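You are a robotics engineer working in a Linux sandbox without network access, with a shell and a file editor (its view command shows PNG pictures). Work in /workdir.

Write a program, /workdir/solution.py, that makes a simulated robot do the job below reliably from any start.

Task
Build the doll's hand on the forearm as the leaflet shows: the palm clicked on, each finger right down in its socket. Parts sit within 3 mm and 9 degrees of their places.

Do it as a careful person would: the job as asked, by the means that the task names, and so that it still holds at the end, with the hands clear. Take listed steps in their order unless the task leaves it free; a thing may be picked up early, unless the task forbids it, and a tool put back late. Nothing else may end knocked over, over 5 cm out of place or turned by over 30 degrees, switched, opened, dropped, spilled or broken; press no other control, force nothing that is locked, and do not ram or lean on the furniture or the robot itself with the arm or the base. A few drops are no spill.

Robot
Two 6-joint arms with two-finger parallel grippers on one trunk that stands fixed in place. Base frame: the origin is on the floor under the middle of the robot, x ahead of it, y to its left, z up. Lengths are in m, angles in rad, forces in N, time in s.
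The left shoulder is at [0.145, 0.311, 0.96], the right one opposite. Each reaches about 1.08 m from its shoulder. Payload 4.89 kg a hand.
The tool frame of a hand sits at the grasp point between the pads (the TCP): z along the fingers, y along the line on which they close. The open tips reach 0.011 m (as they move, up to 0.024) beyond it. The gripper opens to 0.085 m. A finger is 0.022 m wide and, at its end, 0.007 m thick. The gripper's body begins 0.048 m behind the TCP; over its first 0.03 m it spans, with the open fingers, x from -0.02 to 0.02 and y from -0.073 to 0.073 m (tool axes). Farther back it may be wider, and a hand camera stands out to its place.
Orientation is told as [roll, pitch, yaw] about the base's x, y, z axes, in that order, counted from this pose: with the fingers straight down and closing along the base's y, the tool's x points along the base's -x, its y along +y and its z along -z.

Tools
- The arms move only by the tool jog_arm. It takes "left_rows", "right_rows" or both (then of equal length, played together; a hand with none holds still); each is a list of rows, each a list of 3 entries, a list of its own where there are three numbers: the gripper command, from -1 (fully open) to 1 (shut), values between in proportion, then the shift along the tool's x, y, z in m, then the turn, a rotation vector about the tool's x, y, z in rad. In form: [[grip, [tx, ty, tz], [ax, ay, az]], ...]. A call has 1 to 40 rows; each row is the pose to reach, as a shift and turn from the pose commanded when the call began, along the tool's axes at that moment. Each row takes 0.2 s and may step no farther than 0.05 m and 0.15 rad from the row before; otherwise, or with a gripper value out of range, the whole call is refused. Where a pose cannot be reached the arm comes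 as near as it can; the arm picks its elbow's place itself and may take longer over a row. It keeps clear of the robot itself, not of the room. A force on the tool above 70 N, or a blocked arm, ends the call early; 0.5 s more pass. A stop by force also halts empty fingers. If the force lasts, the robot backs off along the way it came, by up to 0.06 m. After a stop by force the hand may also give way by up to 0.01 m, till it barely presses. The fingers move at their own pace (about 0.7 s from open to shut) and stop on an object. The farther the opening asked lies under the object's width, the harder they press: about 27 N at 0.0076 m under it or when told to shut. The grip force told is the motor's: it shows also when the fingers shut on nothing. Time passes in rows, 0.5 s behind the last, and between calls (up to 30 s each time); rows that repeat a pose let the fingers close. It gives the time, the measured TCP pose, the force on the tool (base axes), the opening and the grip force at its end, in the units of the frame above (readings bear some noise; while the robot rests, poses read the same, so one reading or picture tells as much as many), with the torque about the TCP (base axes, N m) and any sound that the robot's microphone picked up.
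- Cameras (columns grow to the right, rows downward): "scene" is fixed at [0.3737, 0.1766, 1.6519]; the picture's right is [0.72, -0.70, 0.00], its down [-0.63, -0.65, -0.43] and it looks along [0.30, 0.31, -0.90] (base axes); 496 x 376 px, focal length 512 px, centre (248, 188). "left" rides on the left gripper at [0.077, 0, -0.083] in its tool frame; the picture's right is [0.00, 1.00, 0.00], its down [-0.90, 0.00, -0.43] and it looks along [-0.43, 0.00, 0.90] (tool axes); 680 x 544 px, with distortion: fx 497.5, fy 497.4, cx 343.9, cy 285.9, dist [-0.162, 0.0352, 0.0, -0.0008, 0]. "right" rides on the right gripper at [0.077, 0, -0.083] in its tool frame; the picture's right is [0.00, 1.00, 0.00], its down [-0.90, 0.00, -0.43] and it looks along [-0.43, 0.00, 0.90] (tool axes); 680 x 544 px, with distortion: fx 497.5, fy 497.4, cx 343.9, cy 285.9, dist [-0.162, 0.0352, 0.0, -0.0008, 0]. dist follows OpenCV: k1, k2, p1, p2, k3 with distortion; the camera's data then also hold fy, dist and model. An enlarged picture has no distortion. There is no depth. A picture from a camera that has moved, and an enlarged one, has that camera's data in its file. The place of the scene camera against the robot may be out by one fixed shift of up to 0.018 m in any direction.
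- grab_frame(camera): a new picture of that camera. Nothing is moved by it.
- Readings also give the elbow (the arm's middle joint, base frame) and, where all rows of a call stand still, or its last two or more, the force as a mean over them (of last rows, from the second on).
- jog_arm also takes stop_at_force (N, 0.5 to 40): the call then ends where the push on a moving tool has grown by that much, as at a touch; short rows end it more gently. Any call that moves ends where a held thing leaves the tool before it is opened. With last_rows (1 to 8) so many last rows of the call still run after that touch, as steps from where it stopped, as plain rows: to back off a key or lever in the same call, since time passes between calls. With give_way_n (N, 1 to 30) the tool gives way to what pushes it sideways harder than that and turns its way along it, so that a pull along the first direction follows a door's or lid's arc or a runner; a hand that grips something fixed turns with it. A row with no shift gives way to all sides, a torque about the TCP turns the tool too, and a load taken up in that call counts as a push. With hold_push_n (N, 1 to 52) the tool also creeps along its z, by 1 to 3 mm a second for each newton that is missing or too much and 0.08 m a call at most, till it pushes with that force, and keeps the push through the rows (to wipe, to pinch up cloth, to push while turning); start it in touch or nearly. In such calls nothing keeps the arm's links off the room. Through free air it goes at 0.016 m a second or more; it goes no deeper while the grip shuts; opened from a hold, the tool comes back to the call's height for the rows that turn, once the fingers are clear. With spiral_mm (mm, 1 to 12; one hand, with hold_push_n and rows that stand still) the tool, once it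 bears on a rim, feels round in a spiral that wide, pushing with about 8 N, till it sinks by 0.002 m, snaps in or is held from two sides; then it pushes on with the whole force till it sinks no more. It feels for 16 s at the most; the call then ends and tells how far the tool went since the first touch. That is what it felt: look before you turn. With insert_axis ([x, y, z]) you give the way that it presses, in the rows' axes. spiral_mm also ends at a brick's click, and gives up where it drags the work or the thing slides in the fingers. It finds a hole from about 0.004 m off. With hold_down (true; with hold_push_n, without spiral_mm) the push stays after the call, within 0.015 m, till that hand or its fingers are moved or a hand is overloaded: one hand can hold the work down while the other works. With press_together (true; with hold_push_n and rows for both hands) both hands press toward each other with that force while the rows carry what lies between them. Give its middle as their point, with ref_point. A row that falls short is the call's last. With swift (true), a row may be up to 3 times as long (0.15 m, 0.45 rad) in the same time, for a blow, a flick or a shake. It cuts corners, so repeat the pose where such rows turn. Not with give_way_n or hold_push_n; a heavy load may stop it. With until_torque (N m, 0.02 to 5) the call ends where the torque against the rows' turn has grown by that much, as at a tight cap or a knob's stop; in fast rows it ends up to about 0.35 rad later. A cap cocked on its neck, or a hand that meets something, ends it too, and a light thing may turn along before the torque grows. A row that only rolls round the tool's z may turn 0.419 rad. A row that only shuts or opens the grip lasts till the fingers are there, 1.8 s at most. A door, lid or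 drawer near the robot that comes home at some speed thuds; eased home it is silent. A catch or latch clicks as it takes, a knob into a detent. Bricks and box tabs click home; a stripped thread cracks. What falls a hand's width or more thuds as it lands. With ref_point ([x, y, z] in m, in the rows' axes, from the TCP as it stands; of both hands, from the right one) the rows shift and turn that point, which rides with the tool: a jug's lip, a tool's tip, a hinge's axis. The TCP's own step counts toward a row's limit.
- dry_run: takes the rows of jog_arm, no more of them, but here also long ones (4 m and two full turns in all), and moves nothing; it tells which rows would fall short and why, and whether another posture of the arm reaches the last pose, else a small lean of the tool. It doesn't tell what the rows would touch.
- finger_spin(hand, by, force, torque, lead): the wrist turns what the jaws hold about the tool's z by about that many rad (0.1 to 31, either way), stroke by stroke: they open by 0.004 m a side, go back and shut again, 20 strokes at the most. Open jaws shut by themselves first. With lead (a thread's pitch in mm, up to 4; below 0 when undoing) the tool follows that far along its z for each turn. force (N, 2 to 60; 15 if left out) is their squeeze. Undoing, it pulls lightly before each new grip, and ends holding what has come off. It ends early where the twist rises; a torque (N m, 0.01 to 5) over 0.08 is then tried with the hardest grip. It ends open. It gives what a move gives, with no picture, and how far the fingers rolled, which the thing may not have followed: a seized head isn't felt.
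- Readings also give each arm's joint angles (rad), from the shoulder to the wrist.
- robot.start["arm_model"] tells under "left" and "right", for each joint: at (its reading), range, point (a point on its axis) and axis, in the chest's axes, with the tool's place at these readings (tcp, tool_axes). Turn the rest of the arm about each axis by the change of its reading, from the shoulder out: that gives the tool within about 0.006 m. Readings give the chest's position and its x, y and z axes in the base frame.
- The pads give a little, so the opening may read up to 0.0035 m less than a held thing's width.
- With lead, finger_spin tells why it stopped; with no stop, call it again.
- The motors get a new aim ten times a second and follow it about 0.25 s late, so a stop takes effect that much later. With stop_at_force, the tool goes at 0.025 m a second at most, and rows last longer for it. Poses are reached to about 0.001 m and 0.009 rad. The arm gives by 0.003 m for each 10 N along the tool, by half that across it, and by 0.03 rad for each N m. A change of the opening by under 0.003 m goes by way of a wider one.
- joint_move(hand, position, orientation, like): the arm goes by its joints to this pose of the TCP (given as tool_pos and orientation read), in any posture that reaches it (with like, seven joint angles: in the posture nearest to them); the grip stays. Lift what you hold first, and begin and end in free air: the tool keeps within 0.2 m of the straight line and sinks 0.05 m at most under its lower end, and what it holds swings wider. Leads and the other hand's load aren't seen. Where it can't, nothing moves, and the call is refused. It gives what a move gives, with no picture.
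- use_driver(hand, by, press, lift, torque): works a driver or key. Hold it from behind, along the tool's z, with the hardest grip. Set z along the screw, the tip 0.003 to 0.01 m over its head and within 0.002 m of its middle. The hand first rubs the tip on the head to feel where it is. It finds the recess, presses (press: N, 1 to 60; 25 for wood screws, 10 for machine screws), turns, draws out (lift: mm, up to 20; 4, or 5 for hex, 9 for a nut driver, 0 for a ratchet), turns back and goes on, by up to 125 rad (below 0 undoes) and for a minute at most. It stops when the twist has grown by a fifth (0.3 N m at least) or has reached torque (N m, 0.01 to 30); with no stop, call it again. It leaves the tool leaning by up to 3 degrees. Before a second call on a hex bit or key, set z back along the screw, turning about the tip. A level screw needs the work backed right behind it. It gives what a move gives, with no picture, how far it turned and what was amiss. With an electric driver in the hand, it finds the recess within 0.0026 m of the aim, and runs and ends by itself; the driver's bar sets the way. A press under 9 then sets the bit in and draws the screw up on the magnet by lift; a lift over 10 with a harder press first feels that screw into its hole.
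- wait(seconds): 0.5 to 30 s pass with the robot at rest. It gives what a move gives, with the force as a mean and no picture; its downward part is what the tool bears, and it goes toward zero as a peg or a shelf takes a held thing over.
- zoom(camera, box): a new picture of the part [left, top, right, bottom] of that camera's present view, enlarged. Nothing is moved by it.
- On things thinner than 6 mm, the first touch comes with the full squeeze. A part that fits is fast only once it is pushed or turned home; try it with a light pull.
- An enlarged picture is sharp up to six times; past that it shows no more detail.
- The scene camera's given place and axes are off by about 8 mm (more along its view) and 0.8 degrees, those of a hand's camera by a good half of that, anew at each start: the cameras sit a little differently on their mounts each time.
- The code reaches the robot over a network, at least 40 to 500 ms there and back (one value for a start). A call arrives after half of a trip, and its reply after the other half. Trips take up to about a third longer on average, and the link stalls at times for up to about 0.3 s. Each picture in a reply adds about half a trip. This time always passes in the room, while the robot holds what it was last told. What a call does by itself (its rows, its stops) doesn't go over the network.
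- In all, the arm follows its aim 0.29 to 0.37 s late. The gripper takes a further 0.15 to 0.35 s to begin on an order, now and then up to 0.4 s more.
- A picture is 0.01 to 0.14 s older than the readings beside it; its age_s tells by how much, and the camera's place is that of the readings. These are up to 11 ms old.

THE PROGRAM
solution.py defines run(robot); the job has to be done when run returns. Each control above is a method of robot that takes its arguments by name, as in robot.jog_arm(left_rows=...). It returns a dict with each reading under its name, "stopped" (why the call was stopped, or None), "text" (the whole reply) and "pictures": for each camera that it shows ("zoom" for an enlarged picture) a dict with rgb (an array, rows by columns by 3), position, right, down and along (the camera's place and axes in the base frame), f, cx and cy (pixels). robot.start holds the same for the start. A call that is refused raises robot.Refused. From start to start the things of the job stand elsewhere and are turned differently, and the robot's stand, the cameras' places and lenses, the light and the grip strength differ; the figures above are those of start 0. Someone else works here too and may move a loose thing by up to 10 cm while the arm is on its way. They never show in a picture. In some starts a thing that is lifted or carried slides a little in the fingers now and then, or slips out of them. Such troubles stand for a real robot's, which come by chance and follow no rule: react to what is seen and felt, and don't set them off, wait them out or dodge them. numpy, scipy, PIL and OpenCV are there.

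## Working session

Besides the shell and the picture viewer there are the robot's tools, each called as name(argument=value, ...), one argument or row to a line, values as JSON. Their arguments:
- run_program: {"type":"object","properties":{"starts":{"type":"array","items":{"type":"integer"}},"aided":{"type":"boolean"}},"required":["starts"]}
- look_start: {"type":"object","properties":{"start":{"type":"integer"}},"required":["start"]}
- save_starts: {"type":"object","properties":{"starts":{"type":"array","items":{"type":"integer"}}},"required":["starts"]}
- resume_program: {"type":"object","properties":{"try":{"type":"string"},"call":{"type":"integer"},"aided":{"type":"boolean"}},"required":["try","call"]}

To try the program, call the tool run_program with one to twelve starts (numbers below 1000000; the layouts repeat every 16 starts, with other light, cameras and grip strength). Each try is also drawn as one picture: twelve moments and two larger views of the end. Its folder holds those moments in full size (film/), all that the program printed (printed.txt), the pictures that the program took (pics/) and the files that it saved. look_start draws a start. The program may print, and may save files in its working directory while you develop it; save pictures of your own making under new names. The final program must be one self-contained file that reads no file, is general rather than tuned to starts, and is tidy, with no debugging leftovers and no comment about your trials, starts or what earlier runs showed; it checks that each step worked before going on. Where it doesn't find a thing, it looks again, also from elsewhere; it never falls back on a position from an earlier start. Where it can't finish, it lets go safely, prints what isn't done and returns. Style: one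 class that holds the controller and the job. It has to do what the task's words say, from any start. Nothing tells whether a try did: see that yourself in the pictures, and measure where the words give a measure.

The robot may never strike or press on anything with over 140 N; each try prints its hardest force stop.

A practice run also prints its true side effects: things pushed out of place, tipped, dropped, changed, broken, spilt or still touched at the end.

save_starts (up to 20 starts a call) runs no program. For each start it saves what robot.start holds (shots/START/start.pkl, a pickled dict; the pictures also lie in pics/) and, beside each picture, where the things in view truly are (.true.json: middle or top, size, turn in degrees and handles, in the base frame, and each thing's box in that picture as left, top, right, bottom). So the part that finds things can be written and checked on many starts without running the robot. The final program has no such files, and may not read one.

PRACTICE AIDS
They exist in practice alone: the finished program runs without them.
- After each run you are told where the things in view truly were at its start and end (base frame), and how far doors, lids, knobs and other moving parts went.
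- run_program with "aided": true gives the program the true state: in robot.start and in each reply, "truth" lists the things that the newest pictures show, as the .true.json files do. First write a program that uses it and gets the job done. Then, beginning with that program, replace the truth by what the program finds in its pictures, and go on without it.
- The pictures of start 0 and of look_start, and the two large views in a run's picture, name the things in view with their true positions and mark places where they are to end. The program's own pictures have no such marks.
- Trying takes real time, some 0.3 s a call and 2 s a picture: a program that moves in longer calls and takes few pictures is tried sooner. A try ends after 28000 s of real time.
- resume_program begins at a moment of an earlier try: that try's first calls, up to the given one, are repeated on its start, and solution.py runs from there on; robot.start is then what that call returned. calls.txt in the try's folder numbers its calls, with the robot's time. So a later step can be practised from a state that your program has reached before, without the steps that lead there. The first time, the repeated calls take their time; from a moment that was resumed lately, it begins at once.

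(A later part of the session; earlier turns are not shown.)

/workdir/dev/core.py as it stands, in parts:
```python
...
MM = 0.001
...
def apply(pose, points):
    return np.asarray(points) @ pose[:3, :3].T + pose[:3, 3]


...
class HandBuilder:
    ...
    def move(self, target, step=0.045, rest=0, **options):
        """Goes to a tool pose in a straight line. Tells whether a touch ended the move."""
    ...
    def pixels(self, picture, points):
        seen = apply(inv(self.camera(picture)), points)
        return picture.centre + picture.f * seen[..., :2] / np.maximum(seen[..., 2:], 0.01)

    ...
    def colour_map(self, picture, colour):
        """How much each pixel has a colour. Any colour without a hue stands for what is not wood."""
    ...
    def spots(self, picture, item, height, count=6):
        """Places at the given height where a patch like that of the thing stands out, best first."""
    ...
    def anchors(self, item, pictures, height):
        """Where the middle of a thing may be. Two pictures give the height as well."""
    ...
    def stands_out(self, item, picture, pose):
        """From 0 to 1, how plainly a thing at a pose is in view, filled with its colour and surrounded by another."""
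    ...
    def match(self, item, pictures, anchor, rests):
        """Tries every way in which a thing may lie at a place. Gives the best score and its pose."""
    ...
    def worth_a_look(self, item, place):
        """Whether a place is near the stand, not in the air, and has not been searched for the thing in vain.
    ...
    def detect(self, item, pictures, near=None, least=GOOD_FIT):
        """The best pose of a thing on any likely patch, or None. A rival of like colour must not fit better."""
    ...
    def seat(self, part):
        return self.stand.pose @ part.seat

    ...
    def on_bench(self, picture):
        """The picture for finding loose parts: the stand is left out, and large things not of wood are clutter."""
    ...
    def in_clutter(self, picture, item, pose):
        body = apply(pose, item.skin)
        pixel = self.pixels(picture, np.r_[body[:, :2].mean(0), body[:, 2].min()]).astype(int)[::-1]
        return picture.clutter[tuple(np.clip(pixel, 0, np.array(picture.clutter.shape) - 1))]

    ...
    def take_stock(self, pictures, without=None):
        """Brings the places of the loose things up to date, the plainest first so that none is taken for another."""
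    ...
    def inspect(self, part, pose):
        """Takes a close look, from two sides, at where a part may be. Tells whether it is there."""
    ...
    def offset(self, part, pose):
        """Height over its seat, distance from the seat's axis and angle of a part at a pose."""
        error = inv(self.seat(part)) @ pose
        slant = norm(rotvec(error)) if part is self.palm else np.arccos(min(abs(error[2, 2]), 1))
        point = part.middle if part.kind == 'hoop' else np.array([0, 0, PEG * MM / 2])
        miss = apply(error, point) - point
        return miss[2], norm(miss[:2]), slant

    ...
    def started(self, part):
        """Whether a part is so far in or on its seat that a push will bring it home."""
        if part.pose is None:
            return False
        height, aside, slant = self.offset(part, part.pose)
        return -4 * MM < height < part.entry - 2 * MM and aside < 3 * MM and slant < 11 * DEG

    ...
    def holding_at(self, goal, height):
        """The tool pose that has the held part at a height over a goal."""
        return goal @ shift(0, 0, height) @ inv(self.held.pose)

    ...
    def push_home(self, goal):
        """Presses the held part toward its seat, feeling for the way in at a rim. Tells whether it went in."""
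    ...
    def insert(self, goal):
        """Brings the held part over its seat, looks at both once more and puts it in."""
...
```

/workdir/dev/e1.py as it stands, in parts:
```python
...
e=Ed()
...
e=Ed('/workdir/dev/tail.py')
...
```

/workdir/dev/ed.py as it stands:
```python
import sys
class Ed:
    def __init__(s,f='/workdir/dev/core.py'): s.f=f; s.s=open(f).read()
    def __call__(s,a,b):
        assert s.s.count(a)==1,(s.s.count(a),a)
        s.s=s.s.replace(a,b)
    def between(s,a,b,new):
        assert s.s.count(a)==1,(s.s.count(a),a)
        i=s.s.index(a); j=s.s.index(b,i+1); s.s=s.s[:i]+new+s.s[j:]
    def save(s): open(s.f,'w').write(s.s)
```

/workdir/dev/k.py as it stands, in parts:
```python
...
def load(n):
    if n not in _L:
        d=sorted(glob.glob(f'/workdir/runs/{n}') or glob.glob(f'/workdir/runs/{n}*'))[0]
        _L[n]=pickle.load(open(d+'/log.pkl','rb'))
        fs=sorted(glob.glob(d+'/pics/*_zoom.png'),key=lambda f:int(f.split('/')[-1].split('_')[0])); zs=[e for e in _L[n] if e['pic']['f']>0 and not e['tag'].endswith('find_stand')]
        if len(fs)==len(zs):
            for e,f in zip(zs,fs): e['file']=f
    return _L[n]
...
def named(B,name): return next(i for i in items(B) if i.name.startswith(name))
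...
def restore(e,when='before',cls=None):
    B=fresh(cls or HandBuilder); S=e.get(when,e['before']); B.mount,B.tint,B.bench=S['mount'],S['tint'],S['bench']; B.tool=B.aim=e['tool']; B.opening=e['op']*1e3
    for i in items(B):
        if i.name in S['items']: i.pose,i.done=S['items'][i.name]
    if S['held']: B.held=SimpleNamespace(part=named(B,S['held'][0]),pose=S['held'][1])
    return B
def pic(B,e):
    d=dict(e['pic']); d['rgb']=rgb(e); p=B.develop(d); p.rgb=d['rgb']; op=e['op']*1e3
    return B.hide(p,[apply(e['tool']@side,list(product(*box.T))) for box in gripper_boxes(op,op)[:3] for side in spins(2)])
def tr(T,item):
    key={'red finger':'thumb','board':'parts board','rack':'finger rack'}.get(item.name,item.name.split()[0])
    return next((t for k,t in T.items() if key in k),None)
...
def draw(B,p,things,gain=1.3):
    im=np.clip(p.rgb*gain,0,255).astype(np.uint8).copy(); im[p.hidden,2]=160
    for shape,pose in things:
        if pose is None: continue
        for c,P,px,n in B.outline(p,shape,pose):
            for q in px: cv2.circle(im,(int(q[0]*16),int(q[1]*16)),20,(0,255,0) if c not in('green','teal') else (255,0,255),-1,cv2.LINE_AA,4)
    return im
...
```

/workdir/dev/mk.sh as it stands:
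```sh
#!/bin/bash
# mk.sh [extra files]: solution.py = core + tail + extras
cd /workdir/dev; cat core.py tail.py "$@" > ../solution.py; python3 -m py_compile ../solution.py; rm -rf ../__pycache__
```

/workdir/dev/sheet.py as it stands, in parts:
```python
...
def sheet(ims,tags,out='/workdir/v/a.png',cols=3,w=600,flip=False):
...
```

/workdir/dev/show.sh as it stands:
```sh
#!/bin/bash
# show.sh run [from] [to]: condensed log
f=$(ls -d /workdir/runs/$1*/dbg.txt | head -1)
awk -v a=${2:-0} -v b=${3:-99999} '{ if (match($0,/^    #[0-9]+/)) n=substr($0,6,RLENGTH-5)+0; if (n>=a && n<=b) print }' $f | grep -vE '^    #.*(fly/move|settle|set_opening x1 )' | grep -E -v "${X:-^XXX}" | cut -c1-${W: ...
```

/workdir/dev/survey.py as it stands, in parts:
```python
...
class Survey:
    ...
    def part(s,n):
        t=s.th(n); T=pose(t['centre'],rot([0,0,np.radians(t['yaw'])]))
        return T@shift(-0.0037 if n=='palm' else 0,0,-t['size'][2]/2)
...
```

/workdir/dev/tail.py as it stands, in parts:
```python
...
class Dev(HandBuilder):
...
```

run_program(
  starts=[115,118,65,67,68,69],
  aided=true,
)

```text
start 115: the program ran to its end; ended at 960 s after 460 calls; force stops 0; side effects: none; picture: runs/037_start115/film.png
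truly, at the start (base frame, m): forearm stand middle [0.627, 0.423, 0.783], turned -100.0 degrees; lace cuff middle [0.604, 0.288, 0.743], turned -99.0 degrees; purple-tipped finger middle [0.605, 0.557, 0.761], turned -99.0 degrees; pink-tipped finger middle [0.598, 0.51, 0.758], turned -99.0 degrees; red-tipped thumb middle [0.646, 0.527, 0.757], turned -99.0 degrees; yellow-tipped finger middle [0.694, 0.543, 0.764], turned -99.0 degrees; green-tipped finger middle [0.687, 0.496, 0.762], turned -99.0 degrees; gold ring middle [0.639, 0.245, 0.742], turned 66.0 degrees; doll palm middle [0.698, 0.229, 0.754], turned 3.0 degrees; finger rack middle [0.646, 0.527, 0.74], turned -99.0 degrees; small parts board middle [0.608, 0.288, 0.74], turned -99.0 degrees
truly, at the end (base frame, m): forearm stand middle [0.627, 0.423, 0.783], turned -100.0 degrees; lace cuff middle [0.627, 0.423, 0.809], turned -81.0 degrees; purple-tipped finger middle [0.624, 0.402, 0.878], turned -69.0 degrees; pink-tipped finger middle [0.631, 0.445, 0.872], turned -41.0 degrees; red-tipped thumb middle [0.622, 0.389, 0.852], turned -19.0 degrees; yellow-tipped finger middle [0.626, 0.416, 0.885], turned -66.0 degrees; green-tipped finger middle [0.629, 0.431, 0.879], turned -48.0 degrees; gold ring middle [0.626, 0.417, 0.873], turned 160.0 degrees; doll palm middle [0.627, 0.419, 0.846], turned -99.0 degrees; finger rack middle [0.645, 0.525, 0.74], turned -98.0 degrees; hand leaflet middle [0.933, 0.393, 0.863], turned -98.0 degrees; small parts board middle [0.608, 0.288, 0.74], turned -99.0 degrees
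cuff before False False  True after [1.8 1.5 0. ]; palm before False False  True after [ 44.4   8.6 178.6]; pink before False False . True after [-0.7  2.4  3.9]; #204 setback: the red finger is not where it was
#224 setback: something is in the way
#235 setback: something is in the way
red before False False ..SSS True after [-0.3  2.1  3.8]; green before False False . True after [0.1 1.9 1.3]; yellow before False False . True after [-1.   0.8  0.5]; purple before False False . True after [-0.5  0.5  1. ]; ring before True [18.7  1.3 89.6]  True after [18.8  1.6 89.6]; 
calls 460 pictures 141 t 960 cpu 106

start 118: the program ran to its end; ended at 953 s after 418 calls; force stops 0; side effects: none; picture: runs/037_start118/film.png
truly, at the start (base frame, m): forearm stand middle [0.656, 0.371, 0.783], turned -78.0 degrees; lace cuff middle [0.604, 0.211, 0.741], turned 114.0 degrees; purple-tipped finger middle [0.647, 0.523, 0.761], turned -107.0 degrees; pink-tipped finger middle [0.633, 0.477, 0.758], turned -107.0 degrees; red-tipped thumb middle [0.683, 0.487, 0.757], turned -107.0 degrees; yellow-tipped finger middle [0.733, 0.496, 0.764], turned -107.0 degrees; green-tipped finger middle [0.719, 0.45, 0.762], turned -107.0 degrees; gold ring middle [0.659, 0.194, 0.734], turned 120.0 degrees; doll palm middle [0.698, 0.24, 0.762], turned -99.0 degrees; finger rack middle [0.683, 0.487, 0.74], turned -107.0 degrees; small parts board middle [0.643, 0.253, 0.74], turned -99.0 degrees; closed laptop middle [0.762, 0.747, 0.738], turned -9.0 degrees
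truly, at the end (base frame, m): forearm stand middle [0.656, 0.371, 0.783], turned -78.0 degrees; lace cuff middle [0.655, 0.371, 0.809], turned -136.0 degrees; purple-tipped finger middle [0.661, 0.35, 0.878], turned -50.0 degrees; pink-tipped finger middle [0.651, 0.393, 0.872], turned -33.0 degrees; red-tipped thumb middle [0.663, 0.338, 0.852], turned -134.0 degrees; yellow-tipped finger middle [0.657, 0.365, 0.885], turned -62.0 degrees; green-tipped finger middle [0.654, 0.379, 0.879], turned -45.0 degrees; gold ring middle [0.658, 0.365, 0.873], turned -88.0 degrees; doll palm middle [0.657, 0.367, 0.846], turned -78.0 degrees; finger rack middle [0.684, 0.485, 0.74], turned -107.0 degrees; small parts board middle [0.643, 0.252, 0.74], turned -99.0 degrees; hand leaflet middle [0.944, 0.372, 0.863], turned -115.0 degrees
cuff before False False  True after [1.  1.3 0. ]; palm before False False  True after [-1.1  0.3  0.8]; pink before False False . True after [0.1 1.3 3.9]; red before False False . True after [-0.4  2.5  4.9]; green before False False . True after [-0.5  0.2  0.9]; yellow before False False . True after [-0.4  0.3  0.5]; purple before False False . True after [-1.5  2.7  1.9]; #378 setback: the ring slipped out
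ring before False False S True after False; 
calls 418 pictures 129 t 952 cpu 80

start 65: the program ran to its end; ended at 1029 s after 411 calls; force stops 0; side effects: none; picture: runs/037_start65/film.png
truly, at the start (base frame, m): forearm stand middle [0.621, 0.335, 0.783], turned -123.0 degrees; lace cuff middle [0.611, 0.238, 0.743], turned -104.0 degrees; purple-tipped finger middle [0.605, 0.487, 0.761], turned -99.0 degrees; pink-tipped finger middle [0.598, 0.439, 0.758], turned -99.0 degrees; red-tipped thumb middle [0.646, 0.456, 0.757], turned -99.0 degrees; yellow-tipped finger middle [0.694, 0.473, 0.764], turned -99.0 degrees; green-tipped finger middle [0.687, 0.425, 0.762], turned -99.0 degrees; gold ring middle [0.538, 0.167, 0.734], turned -43.0 degrees; doll palm middle [0.664, 0.17, 0.754], turned 159.0 degrees; small parts board middle [0.614, 0.237, 0.74], turned -104.0 degrees; finger rack middle [0.646, 0.456, 0.74], turned -99.0 degrees
truly, at the end (base frame, m): forearm stand middle [0.621, 0.335, 0.783], turned -123.0 degrees; lace cuff middle [0.621, 0.336, 0.809], turned -76.0 degrees; purple-tipped finger middle [0.609, 0.317, 0.878], turned -71.0 degrees; pink-tipped finger middle [0.633, 0.355, 0.872], turned -52.0 degrees; red-tipped thumb middle [0.603, 0.307, 0.852], turned -56.0 degrees; yellow-tipped finger middle [0.618, 0.33, 0.885], turned -83.0 degrees; green-tipped finger middle [0.626, 0.343, 0.879], turned -62.0 degrees; gold ring middle [0.617, 0.33, 0.873], turned 22.0 degrees; doll palm middle [0.619, 0.332, 0.846], turned -123.0 degrees; small parts board middle [0.614, 0.237, 0.74], turned -104.0 degrees; finger rack middle [0.647, 0.456, 0.74], turned -99.0 degrees; hand leaflet middle [0.95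, 0.364, 0.863], turned -105.0 degrees
cuff before False False  True after [0.5 0.6 0. ]; palm before False False  True after [0.3 0.3 0.5]; pink before False False .. True after [0.8 0.9 4.3]; red before False False . True after [-0.2  1.8  5.3]; green before False False . True after [-0.1  1.6  1.3]; yellow before False False . True after [-1.   1.   0.5]; purple before False False . True after False; ring before False False  True after [17.8  2.3 89.7]; 
calls 411 pictures 125 t 1028 cpu 75

start 67: the program ran to its end; ended at 848 s after 418 calls; force stops 0; side effects: none; picture: runs/037_start67/film.png
truly, at the start (base frame, m): forearm stand middle [0.627, 0.423, 0.783], turned -100.0 degrees; lace cuff middle [0.604, 0.289, 0.743], turned -99.0 degrees; purple-tipped finger middle [0.605, 0.558, 0.761], turned -99.0 degrees; pink-tipped finger middle [0.597, 0.51, 0.758], turned -99.0 degrees; red-tipped thumb middle [0.646, 0.527, 0.757], turned -99.0 degrees; yellow-tipped finger middle [0.694, 0.544, 0.764], turned -99.0 degrees; green-tipped finger middle [0.686, 0.496, 0.762], turned -99.0 degrees; gold ring middle [0.638, 0.246, 0.742], turned 66.0 degrees; doll palm middle [0.698, 0.23, 0.754], turned 3.0 degrees; small parts board middle [0.608, 0.288, 0.74], turned -99.0 degrees; finger rack middle [0.646, 0.527, 0.74], turned -99.0 degrees
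truly, at the end (base frame, m): forearm stand middle [0.627, 0.423, 0.783], turned -100.0 degrees; lace cuff middle [0.628, 0.423, 0.809], turned -80.0 degrees; purple-tipped finger middle [0.623, 0.401, 0.878], turned -55.0 degrees; pink-tipped finger middle [0.631, 0.445, 0.872], turned -10.0 degrees; red-tipped thumb middle [0.622, 0.39, 0.852], turned -43.0 degrees; yellow-tipped finger middle [0.627, 0.417, 0.885], turned -70.0 degrees; green-tipped finger middle [0.629, 0.432, 0.879], turned -50.0 degrees; gold ring middle [0.627, 0.417, 0.874], turned 168.0 degrees; doll palm middle [0.627, 0.419, 0.846], turned -99.0 degrees; finger rack middle [0.648, 0.527, 0.74], turned -99.0 degrees; hand leaflet middle [0.933, 0.393, 0.863], turned -98.0 degrees; small parts board middle [0.608, 0.288, 0.74], turned -99.0 degrees
cuff before False False  True after [-0.3  1.3  0. ]; palm before False False  True after [-1.   0.6  0.9]; pink before False False . True after [-0.2  1.4  4.2]; #178 setback: the red finger is not where it was
red before False False .S True after [-0.6  2.2  4.9]; green before False False . True after [-0.1  1.8  2. ]; yellow before False False . True after [-1.2  1.1  0.5]; purple before False False . True after [-1.4  1.3  3.4]; ring before True [18.1  1.  89.6]  True after [17.9  2.9 77.4]; 
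calls 418 pictures 129 t 848 cpu 89

start 68: the program ran to its end; ended at 1077 s after 514 calls; force stops 0; side effects: none; picture: runs/037_start68/film.png
truly, at the start (base frame, m): forearm stand middle [0.663, 0.391, 0.783], turned -121.0 degrees; lace cuff middle [0.653, 0.266, 0.743], turned -101.0 degrees; purple-tipped finger middle [0.632, 0.517, 0.761], turned -87.0 degrees; pink-tipped finger middle [0.635, 0.469, 0.758], turned -87.0 degrees; red-tipped thumb middle [0.679, 0.496, 0.757], turned -87.0 degrees; yellow-tipped finger middle [0.722, 0.523, 0.764], turned -87.0 degrees; green-tipped finger middle [0.725, 0.475, 0.762], turned -87.0 degrees; gold ring middle [0.789, 0.203, 0.734], turned -48.0 degrees; doll palm middle [0.711, 0.251, 0.762], turned -101.0 degrees; small parts board middle [0.657, 0.265, 0.74], turned -101.0 degrees; finger rack middle [0.679, 0.496, 0.74], turned -87.0 degrees
truly, at the end (base frame, m): forearm stand middle [0.663, 0.391, 0.783], turned -121.0 degrees; lace cuff middle [0.664, 0.391, 0.809], turned -83.0 degrees; purple-tipped finger middle [0.652, 0.373, 0.878], turned -65.0 degrees; pink-tipped finger middle [0.675, 0.41, 0.872], turned -24.0 degrees; red-tipped thumb middle [0.646, 0.362, 0.852], turned -146.0 degrees; yellow-tipped finger middle [0.66, 0.385, 0.885], turned -60.0 degrees; green-tipped finger middle [0.668, 0.399, 0.879], turned -68.0 degrees; gold ring middle [0.789, 0.203, 0.734], turned -48.0 degrees; doll palm middle [0.661, 0.387, 0.846], turned -121.0 degrees; hand leaflet middle [0.993, 0.39, 0.863], turned -107.0 degrees; finger rack middle [0.678, 0.496, 0.74], turned -87.0 degrees; small parts board middle [0.657, 0.266, 0.74], turned -101.0 degrees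; closed laptop middle [0.762, 0.746, 0.738], turned -9.0 degrees
cuff before False False  True after [1.2 1.6 0. ]; palm before False False  True after [0.9 0.3 0.6]; pink before False False . True after [0.5 0.9 4.3]; red before False False .. True after [-0.7  2.4  3.9]; green before False False . True after [-0.5  1.8  1.4]; yellow before False False . True after [-1.2  1.2  0.5]; self.locate(part)
    ~~~~~~~~~~~^^^^^^
  File "solution.py", line 948, in locate
    raise GiveUp(f'the {part.name} is nowhere to be seen')
<run_path>.GiveUp: the purple finger is nowhere to be seen

calls 514 pictures 186 t 1077 cpu 104

start 69: the program ran to its end; ended at 851 s after 416 calls; force stops 0; side effects: none; picture: runs/037_start69/film.png
truly, at the start (base frame, m): forearm stand middle [0.634, 0.415, 0.783], turned -107.0 degrees; lace cuff middle [0.585, 0.293, 0.743], turned 162.0 degrees; purple-tipped finger middle [0.605, 0.557, 0.761], turned -99.0 degrees; pink-tipped finger middle [0.598, 0.51, 0.758], turned -99.0 degrees; red-tipped thumb middle [0.646, 0.527, 0.757], turned -99.0 degrees; yellow-tipped finger middle [0.694, 0.543, 0.764], turned -99.0 degrees; green-tipped finger middle [0.687, 0.496, 0.762], turned -99.0 degrees; gold ring middle [0.683, 0.212, 0.734], turned -165.0 degrees; doll palm middle [0.737, 0.245, 0.754], turned 155.0 degrees; finger rack middle [0.646, 0.527, 0.74], turned -99.0 degrees; small parts board middle [0.607, 0.296, 0.74], turned -86.0 degrees
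truly, at the end (base frame, m): forearm stand middle [0.634, 0.415, 0.783], turned -107.0 degrees; lace cuff middle [0.635, 0.414, 0.809], turned 167.0 degrees; purple-tipped finger middle [0.627, 0.394, 0.878], turned -79.0 degrees; pink-tipped finger middle [0.641, 0.437, 0.871], turned -31.0 degrees; red-tipped thumb middle [0.624, 0.383, 0.852], turned -86.0 degrees; yellow-tipped finger middle [0.632, 0.409, 0.885], turned -95.0 degrees; green-tipped finger middle [0.637, 0.423, 0.879], turned -62.0 degrees; gold ring middle [0.632, 0.409, 0.873], turned -84.0 degrees; doll palm middle [0.633, 0.411, 0.846], turned -108.0 degrees; finger rack middle [0.645, 0.526, 0.74], turned -99.0 degrees; small parts board middle [0.607, 0.296, 0.74], turned -86.0 degrees; hand leaflet middle [0.966, 0.406, 0.863], turned -96.0 degrees
cuff before False False  True after [0.2 0.9 0. ]; palm before False False  True after [ 39.8  11.8 162.3]; pink before False False . True after [1.  0.9 5.1]; #155 setback: the red finger slipped out
#198 setback: the red finger is not where it was
red before False False S.S True after [0.5 2.1 4. ]; green before False False . True after [0.6 1.4 0.9]; yellow before False False . True after [-0.1  0.3  0.5]; purple before False False . True after [0.5 0.6 0.3]; ring before False False  True after [19.9  0.6 89.5]; 
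calls 416 pictures 129 t 851 cpu 83
```

```bash
cd /workdir/dev; W=200 X='take_stock|^        (board|tang|rack|ring|cuff|palm)|TEXT' ./show.sh 037_start115 188 250 | head -120; grep -n "purple" /workdir/runs/037_start68/dbg.txt | grep -E "=====|inspect|done" | head -20
```

```text
    #188 t=385 place/lift/move x7 at [596.9 350.5 778.1] rpy [  0. -15.  65.] err [-0.9  1.1 -1.6] [-3.  6.  1.] F [0.5, -1.3, -0.2] op 0.0096   
    #191 t=395 place/set_down/fly/creep/move x23 at [725.7 333.6 786.4] rpy [ -0. -15.  75.] err [-0.3  0.1  0.1] [3. 4. 3.] F [0.2, -0.1, 0.2] op 0.0096 {'stop_at_force': 6}  
    #192 t=395 PIC[61] place/set_down
  track_held [0.0s] q [0.61, 0.61, 0.57] in hand [22.5 -0.2 14.8] moved [-0.9 -0.2 -1.5] [0. 0. 0.] vs truth [ 0.5 -0.5  0.3] tilt 90 yaw -79 (true 90 -15 age 0)
    #193 t=399 place/set_down/lower/move x15 at [725.3 333.4 756.2] rpy [ -0. -15.  75.] err [-0.5  0.3 -2.3] [3. 2. 3.] F [0.1, 0.6, 3.0] op 0.0096 {'stop_at_force': 4}  
    #194 t=401 place/set_down/let_go/set_opening x3 at [725.1 333.3 756.1] rpy [  0. -15.  75.] err [-0.3  0.4 -2.3] [1. 4. 3.] F [-1.6, 0.7, 2.1] op 0.0197   
    #195 t=402 place/set_down/let_go x6 at [722.  320.  804.8] rpy [ -0. -15.  75.] err [ 0.8 -0.5  1.4] [ 2. -2.  0.] F [-0.2, 0.7, 0.0] op 0.0196   
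===== red finger
    #198 t=408 PIC[62] locate/inspect/look_twice
    #200 t=410 PIC[63] locate/inspect/look_twice
        red finger: [ 1.   0.7 -1.4] tilt 88 yaw 149 (true 90 -15 age 0)
        green finger: [ 0.8  0.4 -0.4] tilt 1 yaw -2 (true 0 -99 age 0)
        yellow finger: [0.7 0.6 0.1] tilt 0 yaw -32 (true 0 -99 age 0)
        purple finger: [ 0.6  0.6 -0.5] tilt 1 yaw 6 (true 0 -99 age 0)
  inspect [1.4s] red finger [1.  0.7 0.7] tilt 90 yaw 75 (true 90 -15 age 0)
  plan [1.6s] lie None awk False leeway 0.002 run 0.04 cost 10.1 opening 19.4 in part [21.7  0.  40.5] z [-1.0, 0.0, -0.0] take [   5.9   -0.    -0.  -110.6] put [ 33.8   7.6 -54.2  56.4]
    #203 t=427 place/grasp/fly/creep/move x21 at [732.8 352.3 798.5] rpy [   0.   -0. -105.] err [-2.7  2.4 -1.1] [-0. -2. -2.] F [-0.3, 1.0, 1.0] op 0.0192 {'stop_at_force': 6}  
    #204 t=427 PIC[64] place/grasp
  SETBACK the red finger is not where it was
    #207 t=434 PIC[65] recover/follow_stand
  track_stand [0.7s] True q 0.79 [ 0.5 -0.2  1.2] tilt 0 yaw -99 (true 0 -100 age 0)
  follow_stand [1.4s] [ 0.5 -0.2  1.2] tilt 0 yaw -99 (true 0 -100 age 0)
===== red finger
    #209 t=437 PIC[66] locate/inspect/look_twice
    #211 t=440 PIC[67] locate/inspect/look_twice
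        green finger: [ 0.8  0.4 -0.4] tilt 1 yaw -2 (true 0 -99 age 0)
        yellow finger: [0.7 0.6 0.1] tilt 0 yaw -32 (true 0 -99 age 0)
        purple finger: [ 0.6  0.6 -0.5] tilt 1 yaw 6 (true 0 -99 age 0)
  inspect [0.3s] red finger None
    #213 t=442 PIC[68] locate
        green finger: [ 0.2  0.7 -0.6] tilt 2 yaw -1 (true 0 -99 age 0)
        yellow finger: [0.7 0.6 0.1] tilt 0 yaw -32 (true 0 -99 age 0)
        purple finger: [ 0.6  0.6 -0.5] tilt 1 yaw 6 (true 0 -99 age 0)
    #215 t=444 PIC[69] locate
        red finger: [-2.5  1.1  5.8] tilt 92 yaw -110 (true 90 166 age 0)
        green finger: [ 0.1  0.5 -0.7] tilt 1 yaw -1 (true 0 -99 age 0)
        yellow finger: [0.7 0.6 0.1] tilt 0 yaw -32 (true 0 -99 age 0)
        purple finger: [ 0.6  0.6 -0.5] tilt 1 yaw 6 (true 0 -99 age 0)
    #217 t=448 PIC[70] locate/inspect/look_twice
    #219 t=450 PIC[71] locate/inspect/look_twice
        red finger: [ 0.2  0.3 -1.4] tilt 88 yaw 36 (true 90 166 age 0)
        green finger: [ 0.1  0.5 -0.7] tilt 1 yaw -1 (true 0 -99 age 0)
        yellow finger: [0.7 0.6 0.1] tilt 0 yaw -32 (true 0 -99 age 0)
        purple finger: [ 0.6  0.6 -0.5] tilt 1 yaw 6 (true 0 -99 age 0)
  inspect [1.5s] red finger [0.2 0.3 0.7] tilt 90 yaw 77 (true 90 166 age 0)
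  plan [1.7s] lie None awk False leeway 0.002 run 0.04 cost 7.8 opening 19.4 in part [-21.3   0.   41.3] z [0.71, 0.0, -0.71] take [ 15.2  25.6 -38.3  52.3] put [  1.4 -56.1  19.4 -39.3]
    #223 t=467 place/grasp/fly/creep/move x23 at [816.6 356.9 792.4] rpy [ 0. 45. 76.] err [ 5.1 -1.9 -4.9] [-0. -1.  0.] F [0.3, 0.7, -0.2] op 0.0192 {'stop_at_force': 6} stopped in row 22 (lef
    #224 t=469 place/grasp/fly/creep/move x10 at [815.  357.5 945.4] rpy [ 0. 45. 76.] err [ 0.2 -0.2 -0.3] [-0. -1.  0.] F [-0.3, 0.6, 0.3] op 0.0192   
  SETBACK something is in the way
    #226 t=474 PIC[72] recover/follow_stand
  track_stand [0.5s] True q 0.79 [ 0.7 -0.2  1.2] tilt 0 yaw -99 (true 0 -100 age 0)
  follow_stand [1.2s] [ 0.7 -0.2  1.2] tilt 0 yaw -99 (true 0 -100 age 0)
===== red finger
    #228 t=477 PIC[73] locate/inspect/look_twice
    #230 t=479 PIC[74] locate/inspect/look_twice
        red finger: [-0.2  0.3 -0.5] tilt 91 yaw -97 (true 90 166 age 0)
        green finger: [ 0.1  0.5 -0.7] tilt 1 yaw -1 (true 0 -99 age 0)
        yellow finger: [0.7 0.6 0.1] tilt 0 yaw -32 (true 0 -99 age 0)
        purple finger: [ 0.6  0.6 -0.5] tilt 1 yaw 6 (true 0 -99 age 0)
  inspect [1.4s] red finger [-0.2  0.3  0.7] tilt 90 yaw 76 (true 90 166 age 0)
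  plan [2.9s] lie None awk True leeway 0.002 run 0.04 cost 7.8 opening 19.4 in part [21.3  0.  41.3] z [-0.71, 0.0, -0.71] take [  15.1   26.   -38.1 -128.3] put [  1.4 -56.1  19.4 140.7]
  make_room [0.0s] slid 0.0 0.0
    #234 t=500 place/grasp/fly/creep/move x23 at [815.5 356.9 789.7] rpy [   0.  -45. -104.] err [-3.3  0.7 -2.9] [-4.  6.  3.] F [0.6, 0.4, -0.8] op 0.0192 {'stop_at_force': 6} stopped in row 2
    #235 t=503 place/grasp/fly/creep/move x11 at [814.4 357.9 945.7] rpy [  -0.  -45. -104.] err [ 0.7 -0.6  0.2] [-0.  1. -2.] F [-0.3, 0.2, -0.2] op 0.0192   
  SETBACK something is in the way
    #237 t=510 PIC[75] recover/follow_stand
  track_stand [0.8s] True q 0.78 [ 0.9 -0.5  1.2] tilt 0 yaw -99 (true 0 -100 age 0)
  follow_stand [1.8s] [ 0.9 -0.5  1.2] tilt 0 yaw -99 (true 0 -100 age 0)
===== red finger
    #239 t=514 PIC[76] locate/inspect/look_twice
    #241 t=516 PIC[77] locate/inspect/look_twice
        red finger: [ 0.   0.5 -0.9] tilt 91 yaw -17 (true 90 166 age 0)
        green finger: [ 0.1  0.5 -0.7] tilt 1 yaw -1 (true 0 -99 age 0)
        yellow finger: [0.7 0.6 0.1] tilt 0 yaw -32 (true 0 -99 age 0)
        purple finger: [ 0.6  0.6 -0.5] tilt 1 yaw 6 (true 0 -99 age 0)
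  inspect [1.3s] red finger [0.  0.5 0.7] tilt 90 yaw 76 (true 90 166 age 0)
  plan [3.2s] lie None awk True leeway 0.002 run 0.04 cost 10.1 opening 19.4 in part [-21.7   0.   40.5] z [1.0, 0.0, -0.0] take [ 3.3 -0.   0.  72.7] put [  33.7    7.5  -54.2 -123.5]
  make_room [0.0s] slid 0.0 0.0
    #244 t=532 place/grasp/fly/creep/move x21 at [810.4 330.6 796.7] rpy [ 0. -0. 76.] err [-1.7 -2.   0.7] [-3. -2.  6.] F [0.6, 0.2, -0.6] op 0.0192 {'stop_at_force': 6}  
    #245 t=532 PIC[78] place/grasp
    #246 t=534 place/grasp/creep/move x4 at [808.2 329.3 787.6] rpy [ 0. -0. 76.] err [-0.2 -0.4 -0.2] [-3. -2.  1.] F [-0.6, 0.0, -0.4] op 0.0192 {'stop_at_force': 6}  
    #247 t=536 place/grasp/creep/move x6 at [807.4 330.4 757.2] rpy [ 0. -0. 76.] err [-1.   0.6  0.2] [-3. -2.  1.] F [-0.5, 0.6, -0.9] op 0.0192 {'stop_at_force': 6}  
    #248 t=538 place/grasp/set_opening x4 at [807.4 330.5 757.2] rpy [-0.  0. 76.] err [-0.9  0.5  0.1] [3. 5. 0.] F [-0.2, 0.2, -0.3] op 0.0095   
  grasp [0.2s] op 9.5 [ 0.2  0.4 -0.2] tilt 90 yaw -77 (true 90 166 age 0)
    #249 t=540 place/lift/move x7 at [807.1 328.6 777.7] rpy [-0.  0. 76.] err [ 1.3  0.2 -0.4] [2. 4. 0.] F [0.5, -1.2, 0.0] op 0.0095   
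709:  inspect [0.3s] purple finger None
710:===== purple finger
721:  inspect [0.9s] purple finger [ 0.7 -0.1 -0.9] tilt 0 yaw 43 (true 0 -87 age 0)
757:        purple finger: done False offset [0.2 0.1 0.9] [-0.3  0.   0.4] tilt 12 yaw -122 (true 12 -65 age 0) q [0.8, 0.8, 0.46, 0.71, 0.7, 0.37, 0.82, 0.82, 0.52]
758:===== purple finger
769:        purple finger: done False offset [0.1 0.1 1.1] [0.1 0.  0.3] tilt 12 yaw -122 (true 12 -65 age 0) q [0.81, 0.81, 0.46, 0.72, 0.72, 0.4, 0.84, 0.83, 0.5]
779:  inspect [0.2s] purple finger None
789:  inspect [0.2s] purple finger None
911:  inspect [0.3s] purple finger None
1023:  inspect [0.5s] purple finger None
1145:  inspect [0.3s] purple finger None
1162:  inspect [0.3s] purple finger None
1179:  inspect [0.3s] purple finger None
```

```bash
cd /workdir/dev; cat > z1.py <<'E'
from k import *
L=load(sys.argv[1]); name=sys.argv[2]
I=[i for i,e in enumerate(L) if e['part'].startswith(name) and e['tag'].endswith('inspect/look_twice')][::2]
print(I)
i=I[int(sys.argv[3])]
B=restore(L[i]); part=named(B,name)
P=[B.on_bench(pic(B,e)) for e in L[i:i+2]]
near=apply(B.seat(part),part.middle)
print('near',near*1e3, tr(L[i+1]['T'],part))
for p in P:
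    print('px',B.pixels(p,near), 'spots',np.array(B.spots(p,part,near[2]))*1e3)
A=B.anchors(part,P,near[2]); print('anchors',np.array(A)*1e3)
for a in A:
    print(a*1e3,B.worth_a_look(part,a))
    s,pose=B.match(part,P,a,part.rests+[(B.seat(part),10)])
    print(s, None if pose is None else (B.offset(part,pose), [B.in_clutter(p,part,pose) for p in P],[B.stands_out(part,p,pose) for p in P]))
ims=[]
for p in P:
    ims.append(draw(B,p,[(part.shape,B.seat(part))])); ims.append(np.repeat((B.colour_map(p,part.colour)*255).astype(np.uint8)[...,None],3,2)|(p.clutter[...,None]*np.array([0,0,120],np.uint8)))
sheet(ims,['']*4,cols=2,w=560,flip=True)
E
python3 z1.py 037_start68 purple 2
```

```text
[99, 101, 108, 110, 128, 146, 164, 167, 170]
near [649.95 370.16 895.86] {'name': 'purple-tipped finger', 'centre': [0.652, 0.373, 0.878], 'size': [0.008, 0.008, 0.048], 'yaw': -65.0, 'tilt': 12, 'foot_top_z': [0.853, 0.903], 'at': 790.3}
px [354.19 271.49] spots [[649.05 369.72 895.86]]
px [331.04 271.81] spots []
anchors []
```

View /workdir/v/a.png

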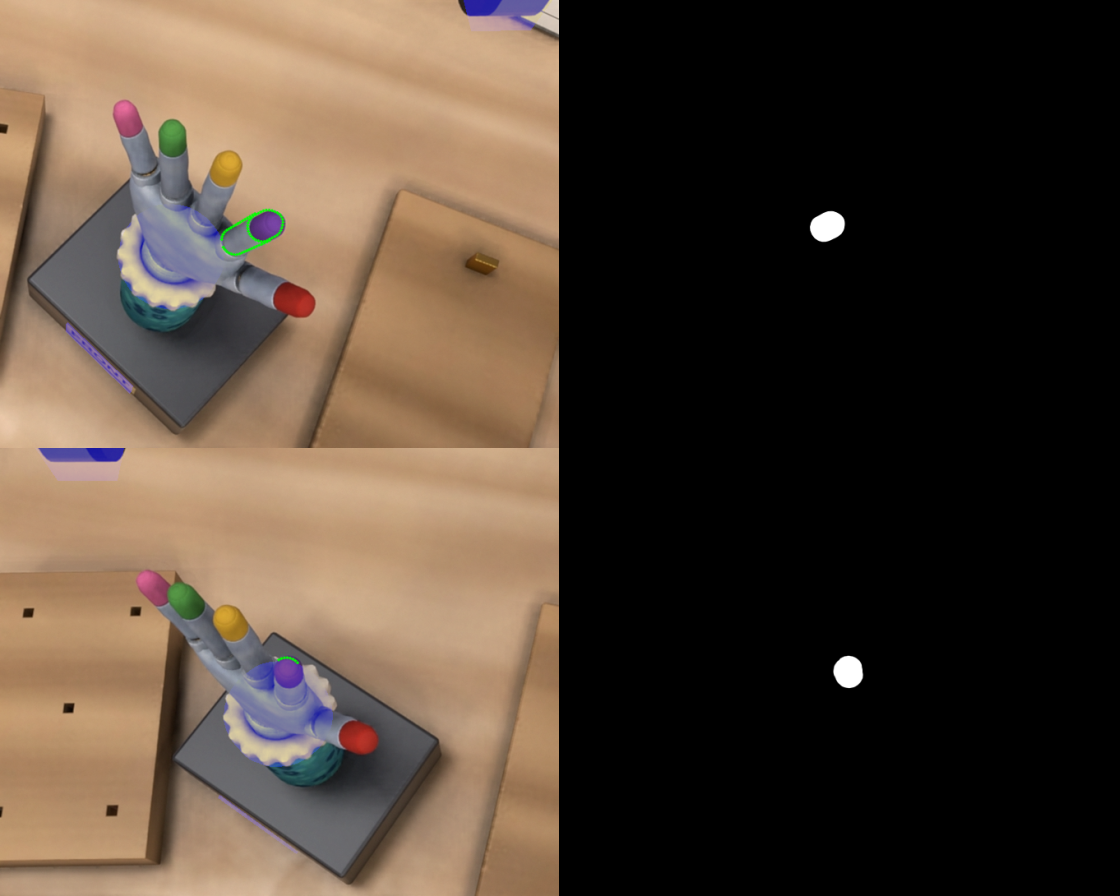

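```bash
cd /workdir/dev; cat > /tmp/e.py <<'E'
import sys; sys.path.insert(0,'/workdir/dev')
from ed import Ed
e=Ed()
e("""        part.pose = self.detect(part, [self.on_bench(picture) for picture in pictures], near=point)
        self.take_stock(pictures, without=part)
        if part.pose is None:
            if point[2] < self.bench + 0.07:
                part.false_leads.append(point)
""","""        on_hand = part.kind == 'finger' and point[2] > self.bench + 0.1
        part.pose = self.detect(part, pictures if on_hand else [self.on_bench(p) for p in pictures], near=point)
        self.take_stock(pictures, without=part)
        if part.pose is None:
            if not on_hand:
                part.false_leads.append(point)
""")
e("""        \"\"\"Finds a part: where it was last seen, on the hand if it was near that, else on sweeps of the bench.\"\"\"
""","""        \"\"\"Finds a part: where it was last seen, else on sweeps of the bench. A finger may have caught on the hand.\"\"\"
""")
e("""            if (by_the_hand or least < 0.4) and self.inspect(part, self.seat(part)):
""","""            if part.kind == 'finger' and (by_the_hand or least < 0.4) and self.inspect(part, self.seat(part)):
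""")
e("""        if not (part.done or part.colour == 'plain' and self.started(part)):
""","""        if not (part.done or self.started(part)):
""")
e.save()
E
python3 /tmp/e.py; awk 'length>120' core.py; sed -i 's/P=\[B.on_bench(pic(B,e)) for/P=[pic(B,e) for/' z1.py; python3 z1.py 037_start68 purple 2; python3 z1.py 036_start118 yellow 0 | head -1; cat x_ring2.py
```

```text
[99, 101, 108, 110, 128, 146, 164, 167, 170]
near [649.95 370.16 895.86] {'name': 'purple-tipped finger', 'centre': [0.652, 0.373, 0.878], 'size': [0.008, 0.008, 0.048], 'yaw': -65.0, 'tilt': 12, 'foot_top_z': [0.853, 0.903], 'at': 790.3}
px [354.19 271.49] spots [[649.05 369.72 895.86]]
px [331.04 271.81] spots [[650.51 368.95 895.86]]
anchors [[650.7  369.4  893.32]]
[650.7  369.4  893.32] True
0.5594538096060219 ((np.float64(0.0005266617966075528), np.float64(0.0016766945838790695), np.float64(0.038224762925626064)), [np.False_, np.False_], [np.float64(1.0), np.float64(1.0)])
[111, 117, 120, 123, 164, 181, 184, 191]


MAXCALLS = 1000


def MAIN(B):
    B.run()
    rng = np.random.default_rng(int(B.robot.start['pictures']['left']['f'] * 100))
    ring = B.ring
    grip = min((g for g in ring.grips if abs(g.pose[2, 2]) > 0.999), key=lambda g: g.cost)
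    for k in range(7):
        seat = B.seat(ring)
        goal = min((seat @ s for s in spins(2)), key=lambda p: B.effort(p @ grip.pose))
        tool = goal @ grip.pose
        B.set_opening(grip.opening, 1)
        B.fly(tool @ shift(0, 0, -0.045))
        B.creep(tool)
        B.set_opening(0, 4)
        a = rng.uniform(0, 6.3)
        B.move(goal @ shift(1.2 * MM * np.cos(a), 1.2 * MM * np.sin(a), 2 * MM) @ turn(-0.15 * np.sin(a), 0.15 * np.cos(a), 0) @ grip.pose, rest=3)
        B.set_opening(grip.opening)
        B.move(B.aim @ shift(0, 0, -0.05))
        dbg(f'EXP {k} a {a:.1f}')
        B.attempt(B.check, ring)
        B.attempt(B.level_ring)
```

```bash
cd /workdir/dev; cat > x_half.py <<'E'


MAXCALLS = 900
ONCE = set()


def half_push(s, goal):
    part = s.held.part
    if part.name not in ONCE:
        ONCE.add(part.name)
        s.move(s.holding_at(s.stand.pose @ goal, (12 if part.kind == 'hoop' else 6) * MM), 0.003, stop_at_force=4)
        return True
    return HandBuilder.push_home(s, goal)


Dev.push_home = half_push
E
./mk.sh x_half.py
```

```text
(no output)
```

run_program(
  starts=[68,71,72,73,76,80],
  aided=true,
)

```text
start 68: the program ran to its end; ended at 832 s after 363 calls; force stops 0; side effects: none; picture: runs/038_start68/film.png
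truly, at the start (base frame, m): forearm stand middle [0.663, 0.391, 0.783], turned -121.0 degrees; lace cuff middle [0.653, 0.266, 0.743], turned -101.0 degrees; purple-tipped finger middle [0.632, 0.517, 0.761], turned -87.0 degrees; pink-tipped finger middle [0.635, 0.469, 0.758], turned -87.0 degrees; red-tipped thumb middle [0.679, 0.496, 0.757], turned -87.0 degrees; yellow-tipped finger middle [0.722, 0.523, 0.764], turned -87.0 degrees; green-tipped finger middle [0.725, 0.475, 0.762], turned -87.0 degrees; gold ring middle [0.789, 0.203, 0.734], turned -48.0 degrees; doll palm middle [0.711, 0.251, 0.762], turned -101.0 degrees; small parts board middle [0.657, 0.265, 0.74], turned -101.0 degrees; finger rack middle [0.679, 0.496, 0.74], turned -87.0 degrees
truly, at the end (base frame, m): forearm stand middle [0.663, 0.391, 0.783], turned -121.0 degrees; lace cuff middle [0.663, 0.391, 0.809], turned -87.0 degrees; purple-tipped finger middle [0.652, 0.373, 0.878], turned -54.0 degrees; pink-tipped finger middle [0.675, 0.41, 0.872], turned -77.0 degrees; red-tipped thumb middle [0.646, 0.362, 0.852], turned -42.0 degrees; yellow-tipped finger middle [0.66, 0.386, 0.885], turned -67.0 degrees; green-tipped finger middle [0.668, 0.398, 0.879], turned -56.0 degrees; gold ring middle [0.66, 0.385, 0.873], turned 4.0 degrees; doll palm middle [0.661, 0.387, 0.846], turned -121.0 degrees; finger rack middle [0.679, 0.497, 0.74], turned -87.0 degrees; small parts board middle [0.657, 0.265, 0.74], turned -101.0 degrees; hand leaflet middle [0.993, 0.39, 0.863], turned -107.0 degrees
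The hand is built.
calls 363 pictures 90 t 832 cpu 49

start 71: the program ran to its end; ended at 778 s after 343 calls; force stops 0; side effects: none; picture: runs/038_start71/film.png
truly, at the start (base frame, m): forearm stand middle [0.598, 0.382, 0.783], turned -98.0 degrees; lace cuff middle [0.757, 0.202, 0.735], turned 60.0 degrees; purple-tipped finger middle [0.608, 0.561, 0.761], turned -97.0 degrees; pink-tipped finger middle [0.602, 0.513, 0.758], turned -97.0 degrees; red-tipped thumb middle [0.65, 0.532, 0.757], turned -97.0 degrees; yellow-tipped finger middle [0.697, 0.55, 0.764], turned -97.0 degrees; green-tipped finger middle [0.692, 0.502, 0.762], turned -97.0 degrees; gold ring middle [0.527, 0.329, 0.738], turned 14.0 degrees; doll palm middle [0.663, 0.275, 0.762], turned -99.0 degrees; finger rack middle [0.65, 0.532, 0.74], turned -97.0 degrees; small parts board middle [0.608, 0.288, 0.74], turned -99.0 degrees; closed laptop middle [0.726, 0.782, 0.738], turned -9.0 degrees; photo printer middle [0.756, 0.876, 0.783], turned -9.0 degrees
truly, at the end (base frame, m): forearm stand middle [0.629, 0.401, 0.783], turned -98.0 degrees; lace cuff middle [0.629, 0.4, 0.809], turned 77.0 degrees; purple-tipped finger middle [0.627, 0.38, 0.878], turned -51.0 degrees; pink-tipped finger middle [0.632, 0.423, 0.872], turned -53.0 degrees; red-tipped thumb middle [0.625, 0.367, 0.852], turned -18.0 degrees; yellow-tipped finger middle [0.629, 0.394, 0.885], turned -43.0 degrees; green-tipped finger middle [0.631, 0.409, 0.879], turned -42.0 degrees; gold ring middle [0.629, 0.394, 0.873], turned 93.0 degrees; doll palm middle [0.629, 0.397, 0.846], turned -98.0 degrees; small parts board middle [0.608, 0.288, 0.74], turned -99.0 degrees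; finger rack middle [0.65, 0.531, 0.74], turned -97.0 degrees; hand leaflet middle [0.943, 0.406, 0.863], turned -98.0 degrees
The hand is built.
calls 343 pictures 85 t 778 cpu 47

start 72: the program ran to its end; ended at 835 s after 345 calls; force stops 0; side effects: none; picture: runs/038_start72/film.png
truly, at the start (base frame, m): forearm stand middle [0.604, 0.39, 0.783], turned -124.0 degrees; lace cuff middle [0.567, 0.238, 0.739], turned 14.0 degrees; purple-tipped finger middle [0.605, 0.557, 0.761], turned -99.0 degrees; pink-tipped finger middle [0.598, 0.51, 0.758], turned -99.0 degrees; red-tipped thumb middle [0.646, 0.527, 0.757], turned -99.0 degrees; yellow-tipped finger middle [0.694, 0.543, 0.764], turned -99.0 degrees; green-tipped finger middle [0.687, 0.496, 0.762], turned -99.0 degrees; gold ring middle [0.593, 0.291, 0.742], turned -28.0 degrees; doll palm middle [0.659, 0.274, 0.762], turned -101.0 degrees; finger rack middle [0.646, 0.527, 0.74], turned -99.0 degrees; small parts board middle [0.605, 0.289, 0.74], turned -101.0 degrees; closed laptop middle [0.726, 0.782, 0.738], turned -9.0 degrees
truly, at the end (base frame, m): forearm stand middle [0.604, 0.39, 0.783], turned -124.0 degrees; purple-tipped finger middle [0.592, 0.372, 0.878], turned -81.0 degrees; pink-tipped finger middle [0.618, 0.408, 0.872], turned -82.0 degrees; red-tipped thumb middle [0.585, 0.362, 0.852], turned -53.0 degrees; yellow-tipped finger middle [0.601, 0.384, 0.885], turned -62.0 degrees; green-tipped finger middle [0.609, 0.397, 0.879], turned -62.0 degrees; gold ring middle [0.601, 0.384, 0.873], turned 66.0 degrees; doll palm middle [0.602, 0.386, 0.846], turned -125.0 degrees; small parts board middle [0.605, 0.289, 0.74], turned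 -101.0 degrees; finger rack middle [0.645, 0.527, 0.74], turned -99.0 degrees; hand leaflet middle [0.93, 0.418, 0.863], turned -108.0 degrees
The hand is built.
calls 345 pictures 86 t 835 cpu 46

start 73: the program ran to its end; ended at 728 s after 326 calls; force stops 0; side effects: none; picture: runs/038_start73/film.png
truly, at the start (base frame, m): forearm stand middle [0.656, 0.389, 0.783], turned -98.0 degrees; lace cuff middle [0.606, 0.262, 0.743], turned 103.0 degrees; purple-tipped finger middle [0.662, 0.523, 0.761], turned -93.0 degrees; pink-tipped finger middle [0.659, 0.475, 0.758], turned -93.0 degrees; red-tipped thumb middle [0.705, 0.496, 0.757], turned -93.0 degrees; yellow-tipped finger middle [0.752, 0.518, 0.764], turned -93.0 degrees; green-tipped finger middle [0.749, 0.47, 0.762], turned -93.0 degrees; gold ring middle [0.798, 0.171, 0.734], turned -70.0 degrees; doll palm middle [0.678, 0.205, 0.762], turned -110.0 degrees; finger rack middle [0.705, 0.496, 0.74], turned -93.0 degrees; small parts board middle [0.643, 0.252, 0.74], turned -99.0 degrees; closed laptop middle [0.762, 0.746, 0.738], turned -9.0 degrees
truly, at the end (base frame, m): forearm stand middle [0.656, 0.39, 0.783], turned -98.0 degrees; lace cuff middle [0.657, 0.389, 0.809], turned 106.0 degrees; purple-tipped finger middle [0.653, 0.368, 0.878], turned -57.0 degrees; pink-tipped finger middle [0.659, 0.412, 0.871], turned -50.0 degrees; red-tipped thumb middle [0.652, 0.356, 0.852], turned -7.0 degrees; yellow-tipped finger middle [0.655, 0.384, 0.885], turned -59.0 degrees; green-tipped finger middle [0.657, 0.398, 0.879], turned -38.0 degrees; gold ring middle [0.655, 0.383, 0.873], turned 24.0 degrees; doll palm middle [0.655, 0.385, 0.846],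 turned -98.0 degrees; small parts board middle [0.643, 0.252, 0.74], turned -99.0 degrees; finger rack middle [0.708, 0.497, 0.74], turned -93.0 degrees; hand leaflet middle [0.997, 0.377, 0.863], turned -108.0 degrees
The hand is built.
calls 326 pictures 82 t 728 cpu 46

start 76: the program ran to its end; ended at 763 s after 354 calls; force stops 0; side effects: none; picture: runs/038_start76/film.png
truly, at the start (base frame, m): forearm stand middle [0.627, 0.337, 0.783], turned -99.0 degrees; lace cuff middle [0.63, 0.211, 0.743], turned -106.0 degrees; purple-tipped finger middle [0.608, 0.493, 0.761], turned -97.0 degrees; pink-tipped finger middle [0.601, 0.445, 0.758], turned -97.0 degrees; red-tipped thumb middle [0.649, 0.463, 0.757], turned -97.0 degrees; yellow-tipped finger middle [0.697, 0.481, 0.764], turned -97.0 degrees; green-tipped finger middle [0.691, 0.434, 0.762], turned -97.0 degrees; gold ring middle [0.55, 0.199, 0.742], turned -169.0 degrees; doll palm middle [0.686, 0.19, 0.762], turned -106.0 degrees; small parts board middle [0.634, 0.209, 0.74], turned -106.0 degrees; finger rack middle [0.649, 0.463, 0.74], turned -97.0 degrees
truly, at the end (base frame, m): forearm stand middle [0.627, 0.338, 0.783], turned -99.0 degrees; lace cuff middle [0.628, 0.338, 0.809], turned -94.0 degrees; purple-tipped finger middle [0.623, 0.316, 0.878], turned -53.0 degrees; pink-tipped finger middle [0.631, 0.361, 0.871], turned -52.0 degrees; red-tipped thumb middle [0.622, 0.305, 0.852], turned -78.0 degrees; yellow-tipped finger middle [0.626, 0.332, 0.885], turned -46.0 degrees; green-tipped finger middle [0.629, 0.346, 0.88], turned -46.0 degrees; gold ring middle [0.626, 0.332, 0.874], turned -79.0 degrees; doll palm middle [0.627,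 0.334, 0.846], turned -100.0 degrees; small parts board middle [0.634, 0.209, 0.74], turned -106.0 degrees; finger rack middle [0.65, 0.464, 0.74], turned -97.0 degrees; hand leaflet middle [0.952, 0.328, 0.863], turned -90.0 degrees
#155 setback: the red finger is not where it was
The hand is built.
calls 354 pictures 88 t 763 cpu 44

start 80: the program ran to its end; ended at 907 s after 396 calls; force stops 0; side effects: none; picture: runs/038_start80/film.png
truly, at the start (base frame, m): forearm stand middle [0.681, 0.385, 0.783], turned -113.0 degrees; lace cuff middle [0.563, 0.218, 0.74], turned -9.0 degrees; purple-tipped finger middle [0.638, 0.519, 0.761], turned -98.0 degrees; pink-tipped finger middle [0.632, 0.471, 0.758], turned -98.0 degrees; red-tipped thumb middle [0.68, 0.489, 0.757], turned -98.0 degrees; yellow-tipped finger middle [0.728, 0.506, 0.764], turned -98.0 degrees; green-tipped finger middle [0.721, 0.458, 0.762], turned -98.0 degrees; gold ring middle [0.79, 0.181, 0.734], turned 141.0 degrees; doll palm middle [0.6, 0.283, 0.762], turned -69.0 degrees; small parts board middle [0.643, 0.252, 0.74], turned -99.0 degrees; finger rack middle [0.68, 0.489, 0.74], turned -98.0 degrees
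truly, at the end (base frame, m): forearm stand middle [0.681, 0.385, 0.783], turned -113.0 degrees; lace cuff middle [0.681, 0.385, 0.809], turned -51.0 degrees; purple-tipped finger middle [0.672, 0.366, 0.878], turned -116.0 degrees; pink-tipped finger middle [0.69, 0.406, 0.872], turned -40.0 degrees; red-tipped thumb middle [0.667, 0.354, 0.852], turned -58.0 degrees; yellow-tipped finger middle [0.678, 0.38, 0.885], turned -69.0 degrees; green-tipped finger middle [0.685, 0.392, 0.88], turned -80.0 degrees; gold ring middle [0.678, 0.38, 0.874], turned -152.0 degrees; doll palm middle [0.679, 0.381, 0.846], turned -114.0 degrees; small parts board middle [0.643, 0.252, 0.74], turned -99.0 degrees; finger rack middle [0.68, 0.488, 0.74], turned -98.0 degrees; hand leaflet middle [0.974, 0.375, 0.863], turned -102.0 degrees
#160 setback: the red finger is not where it was
#185 setback: the red finger is not where it was
The hand is built.
calls 396 pictures 99 t 907 cpu 60
```

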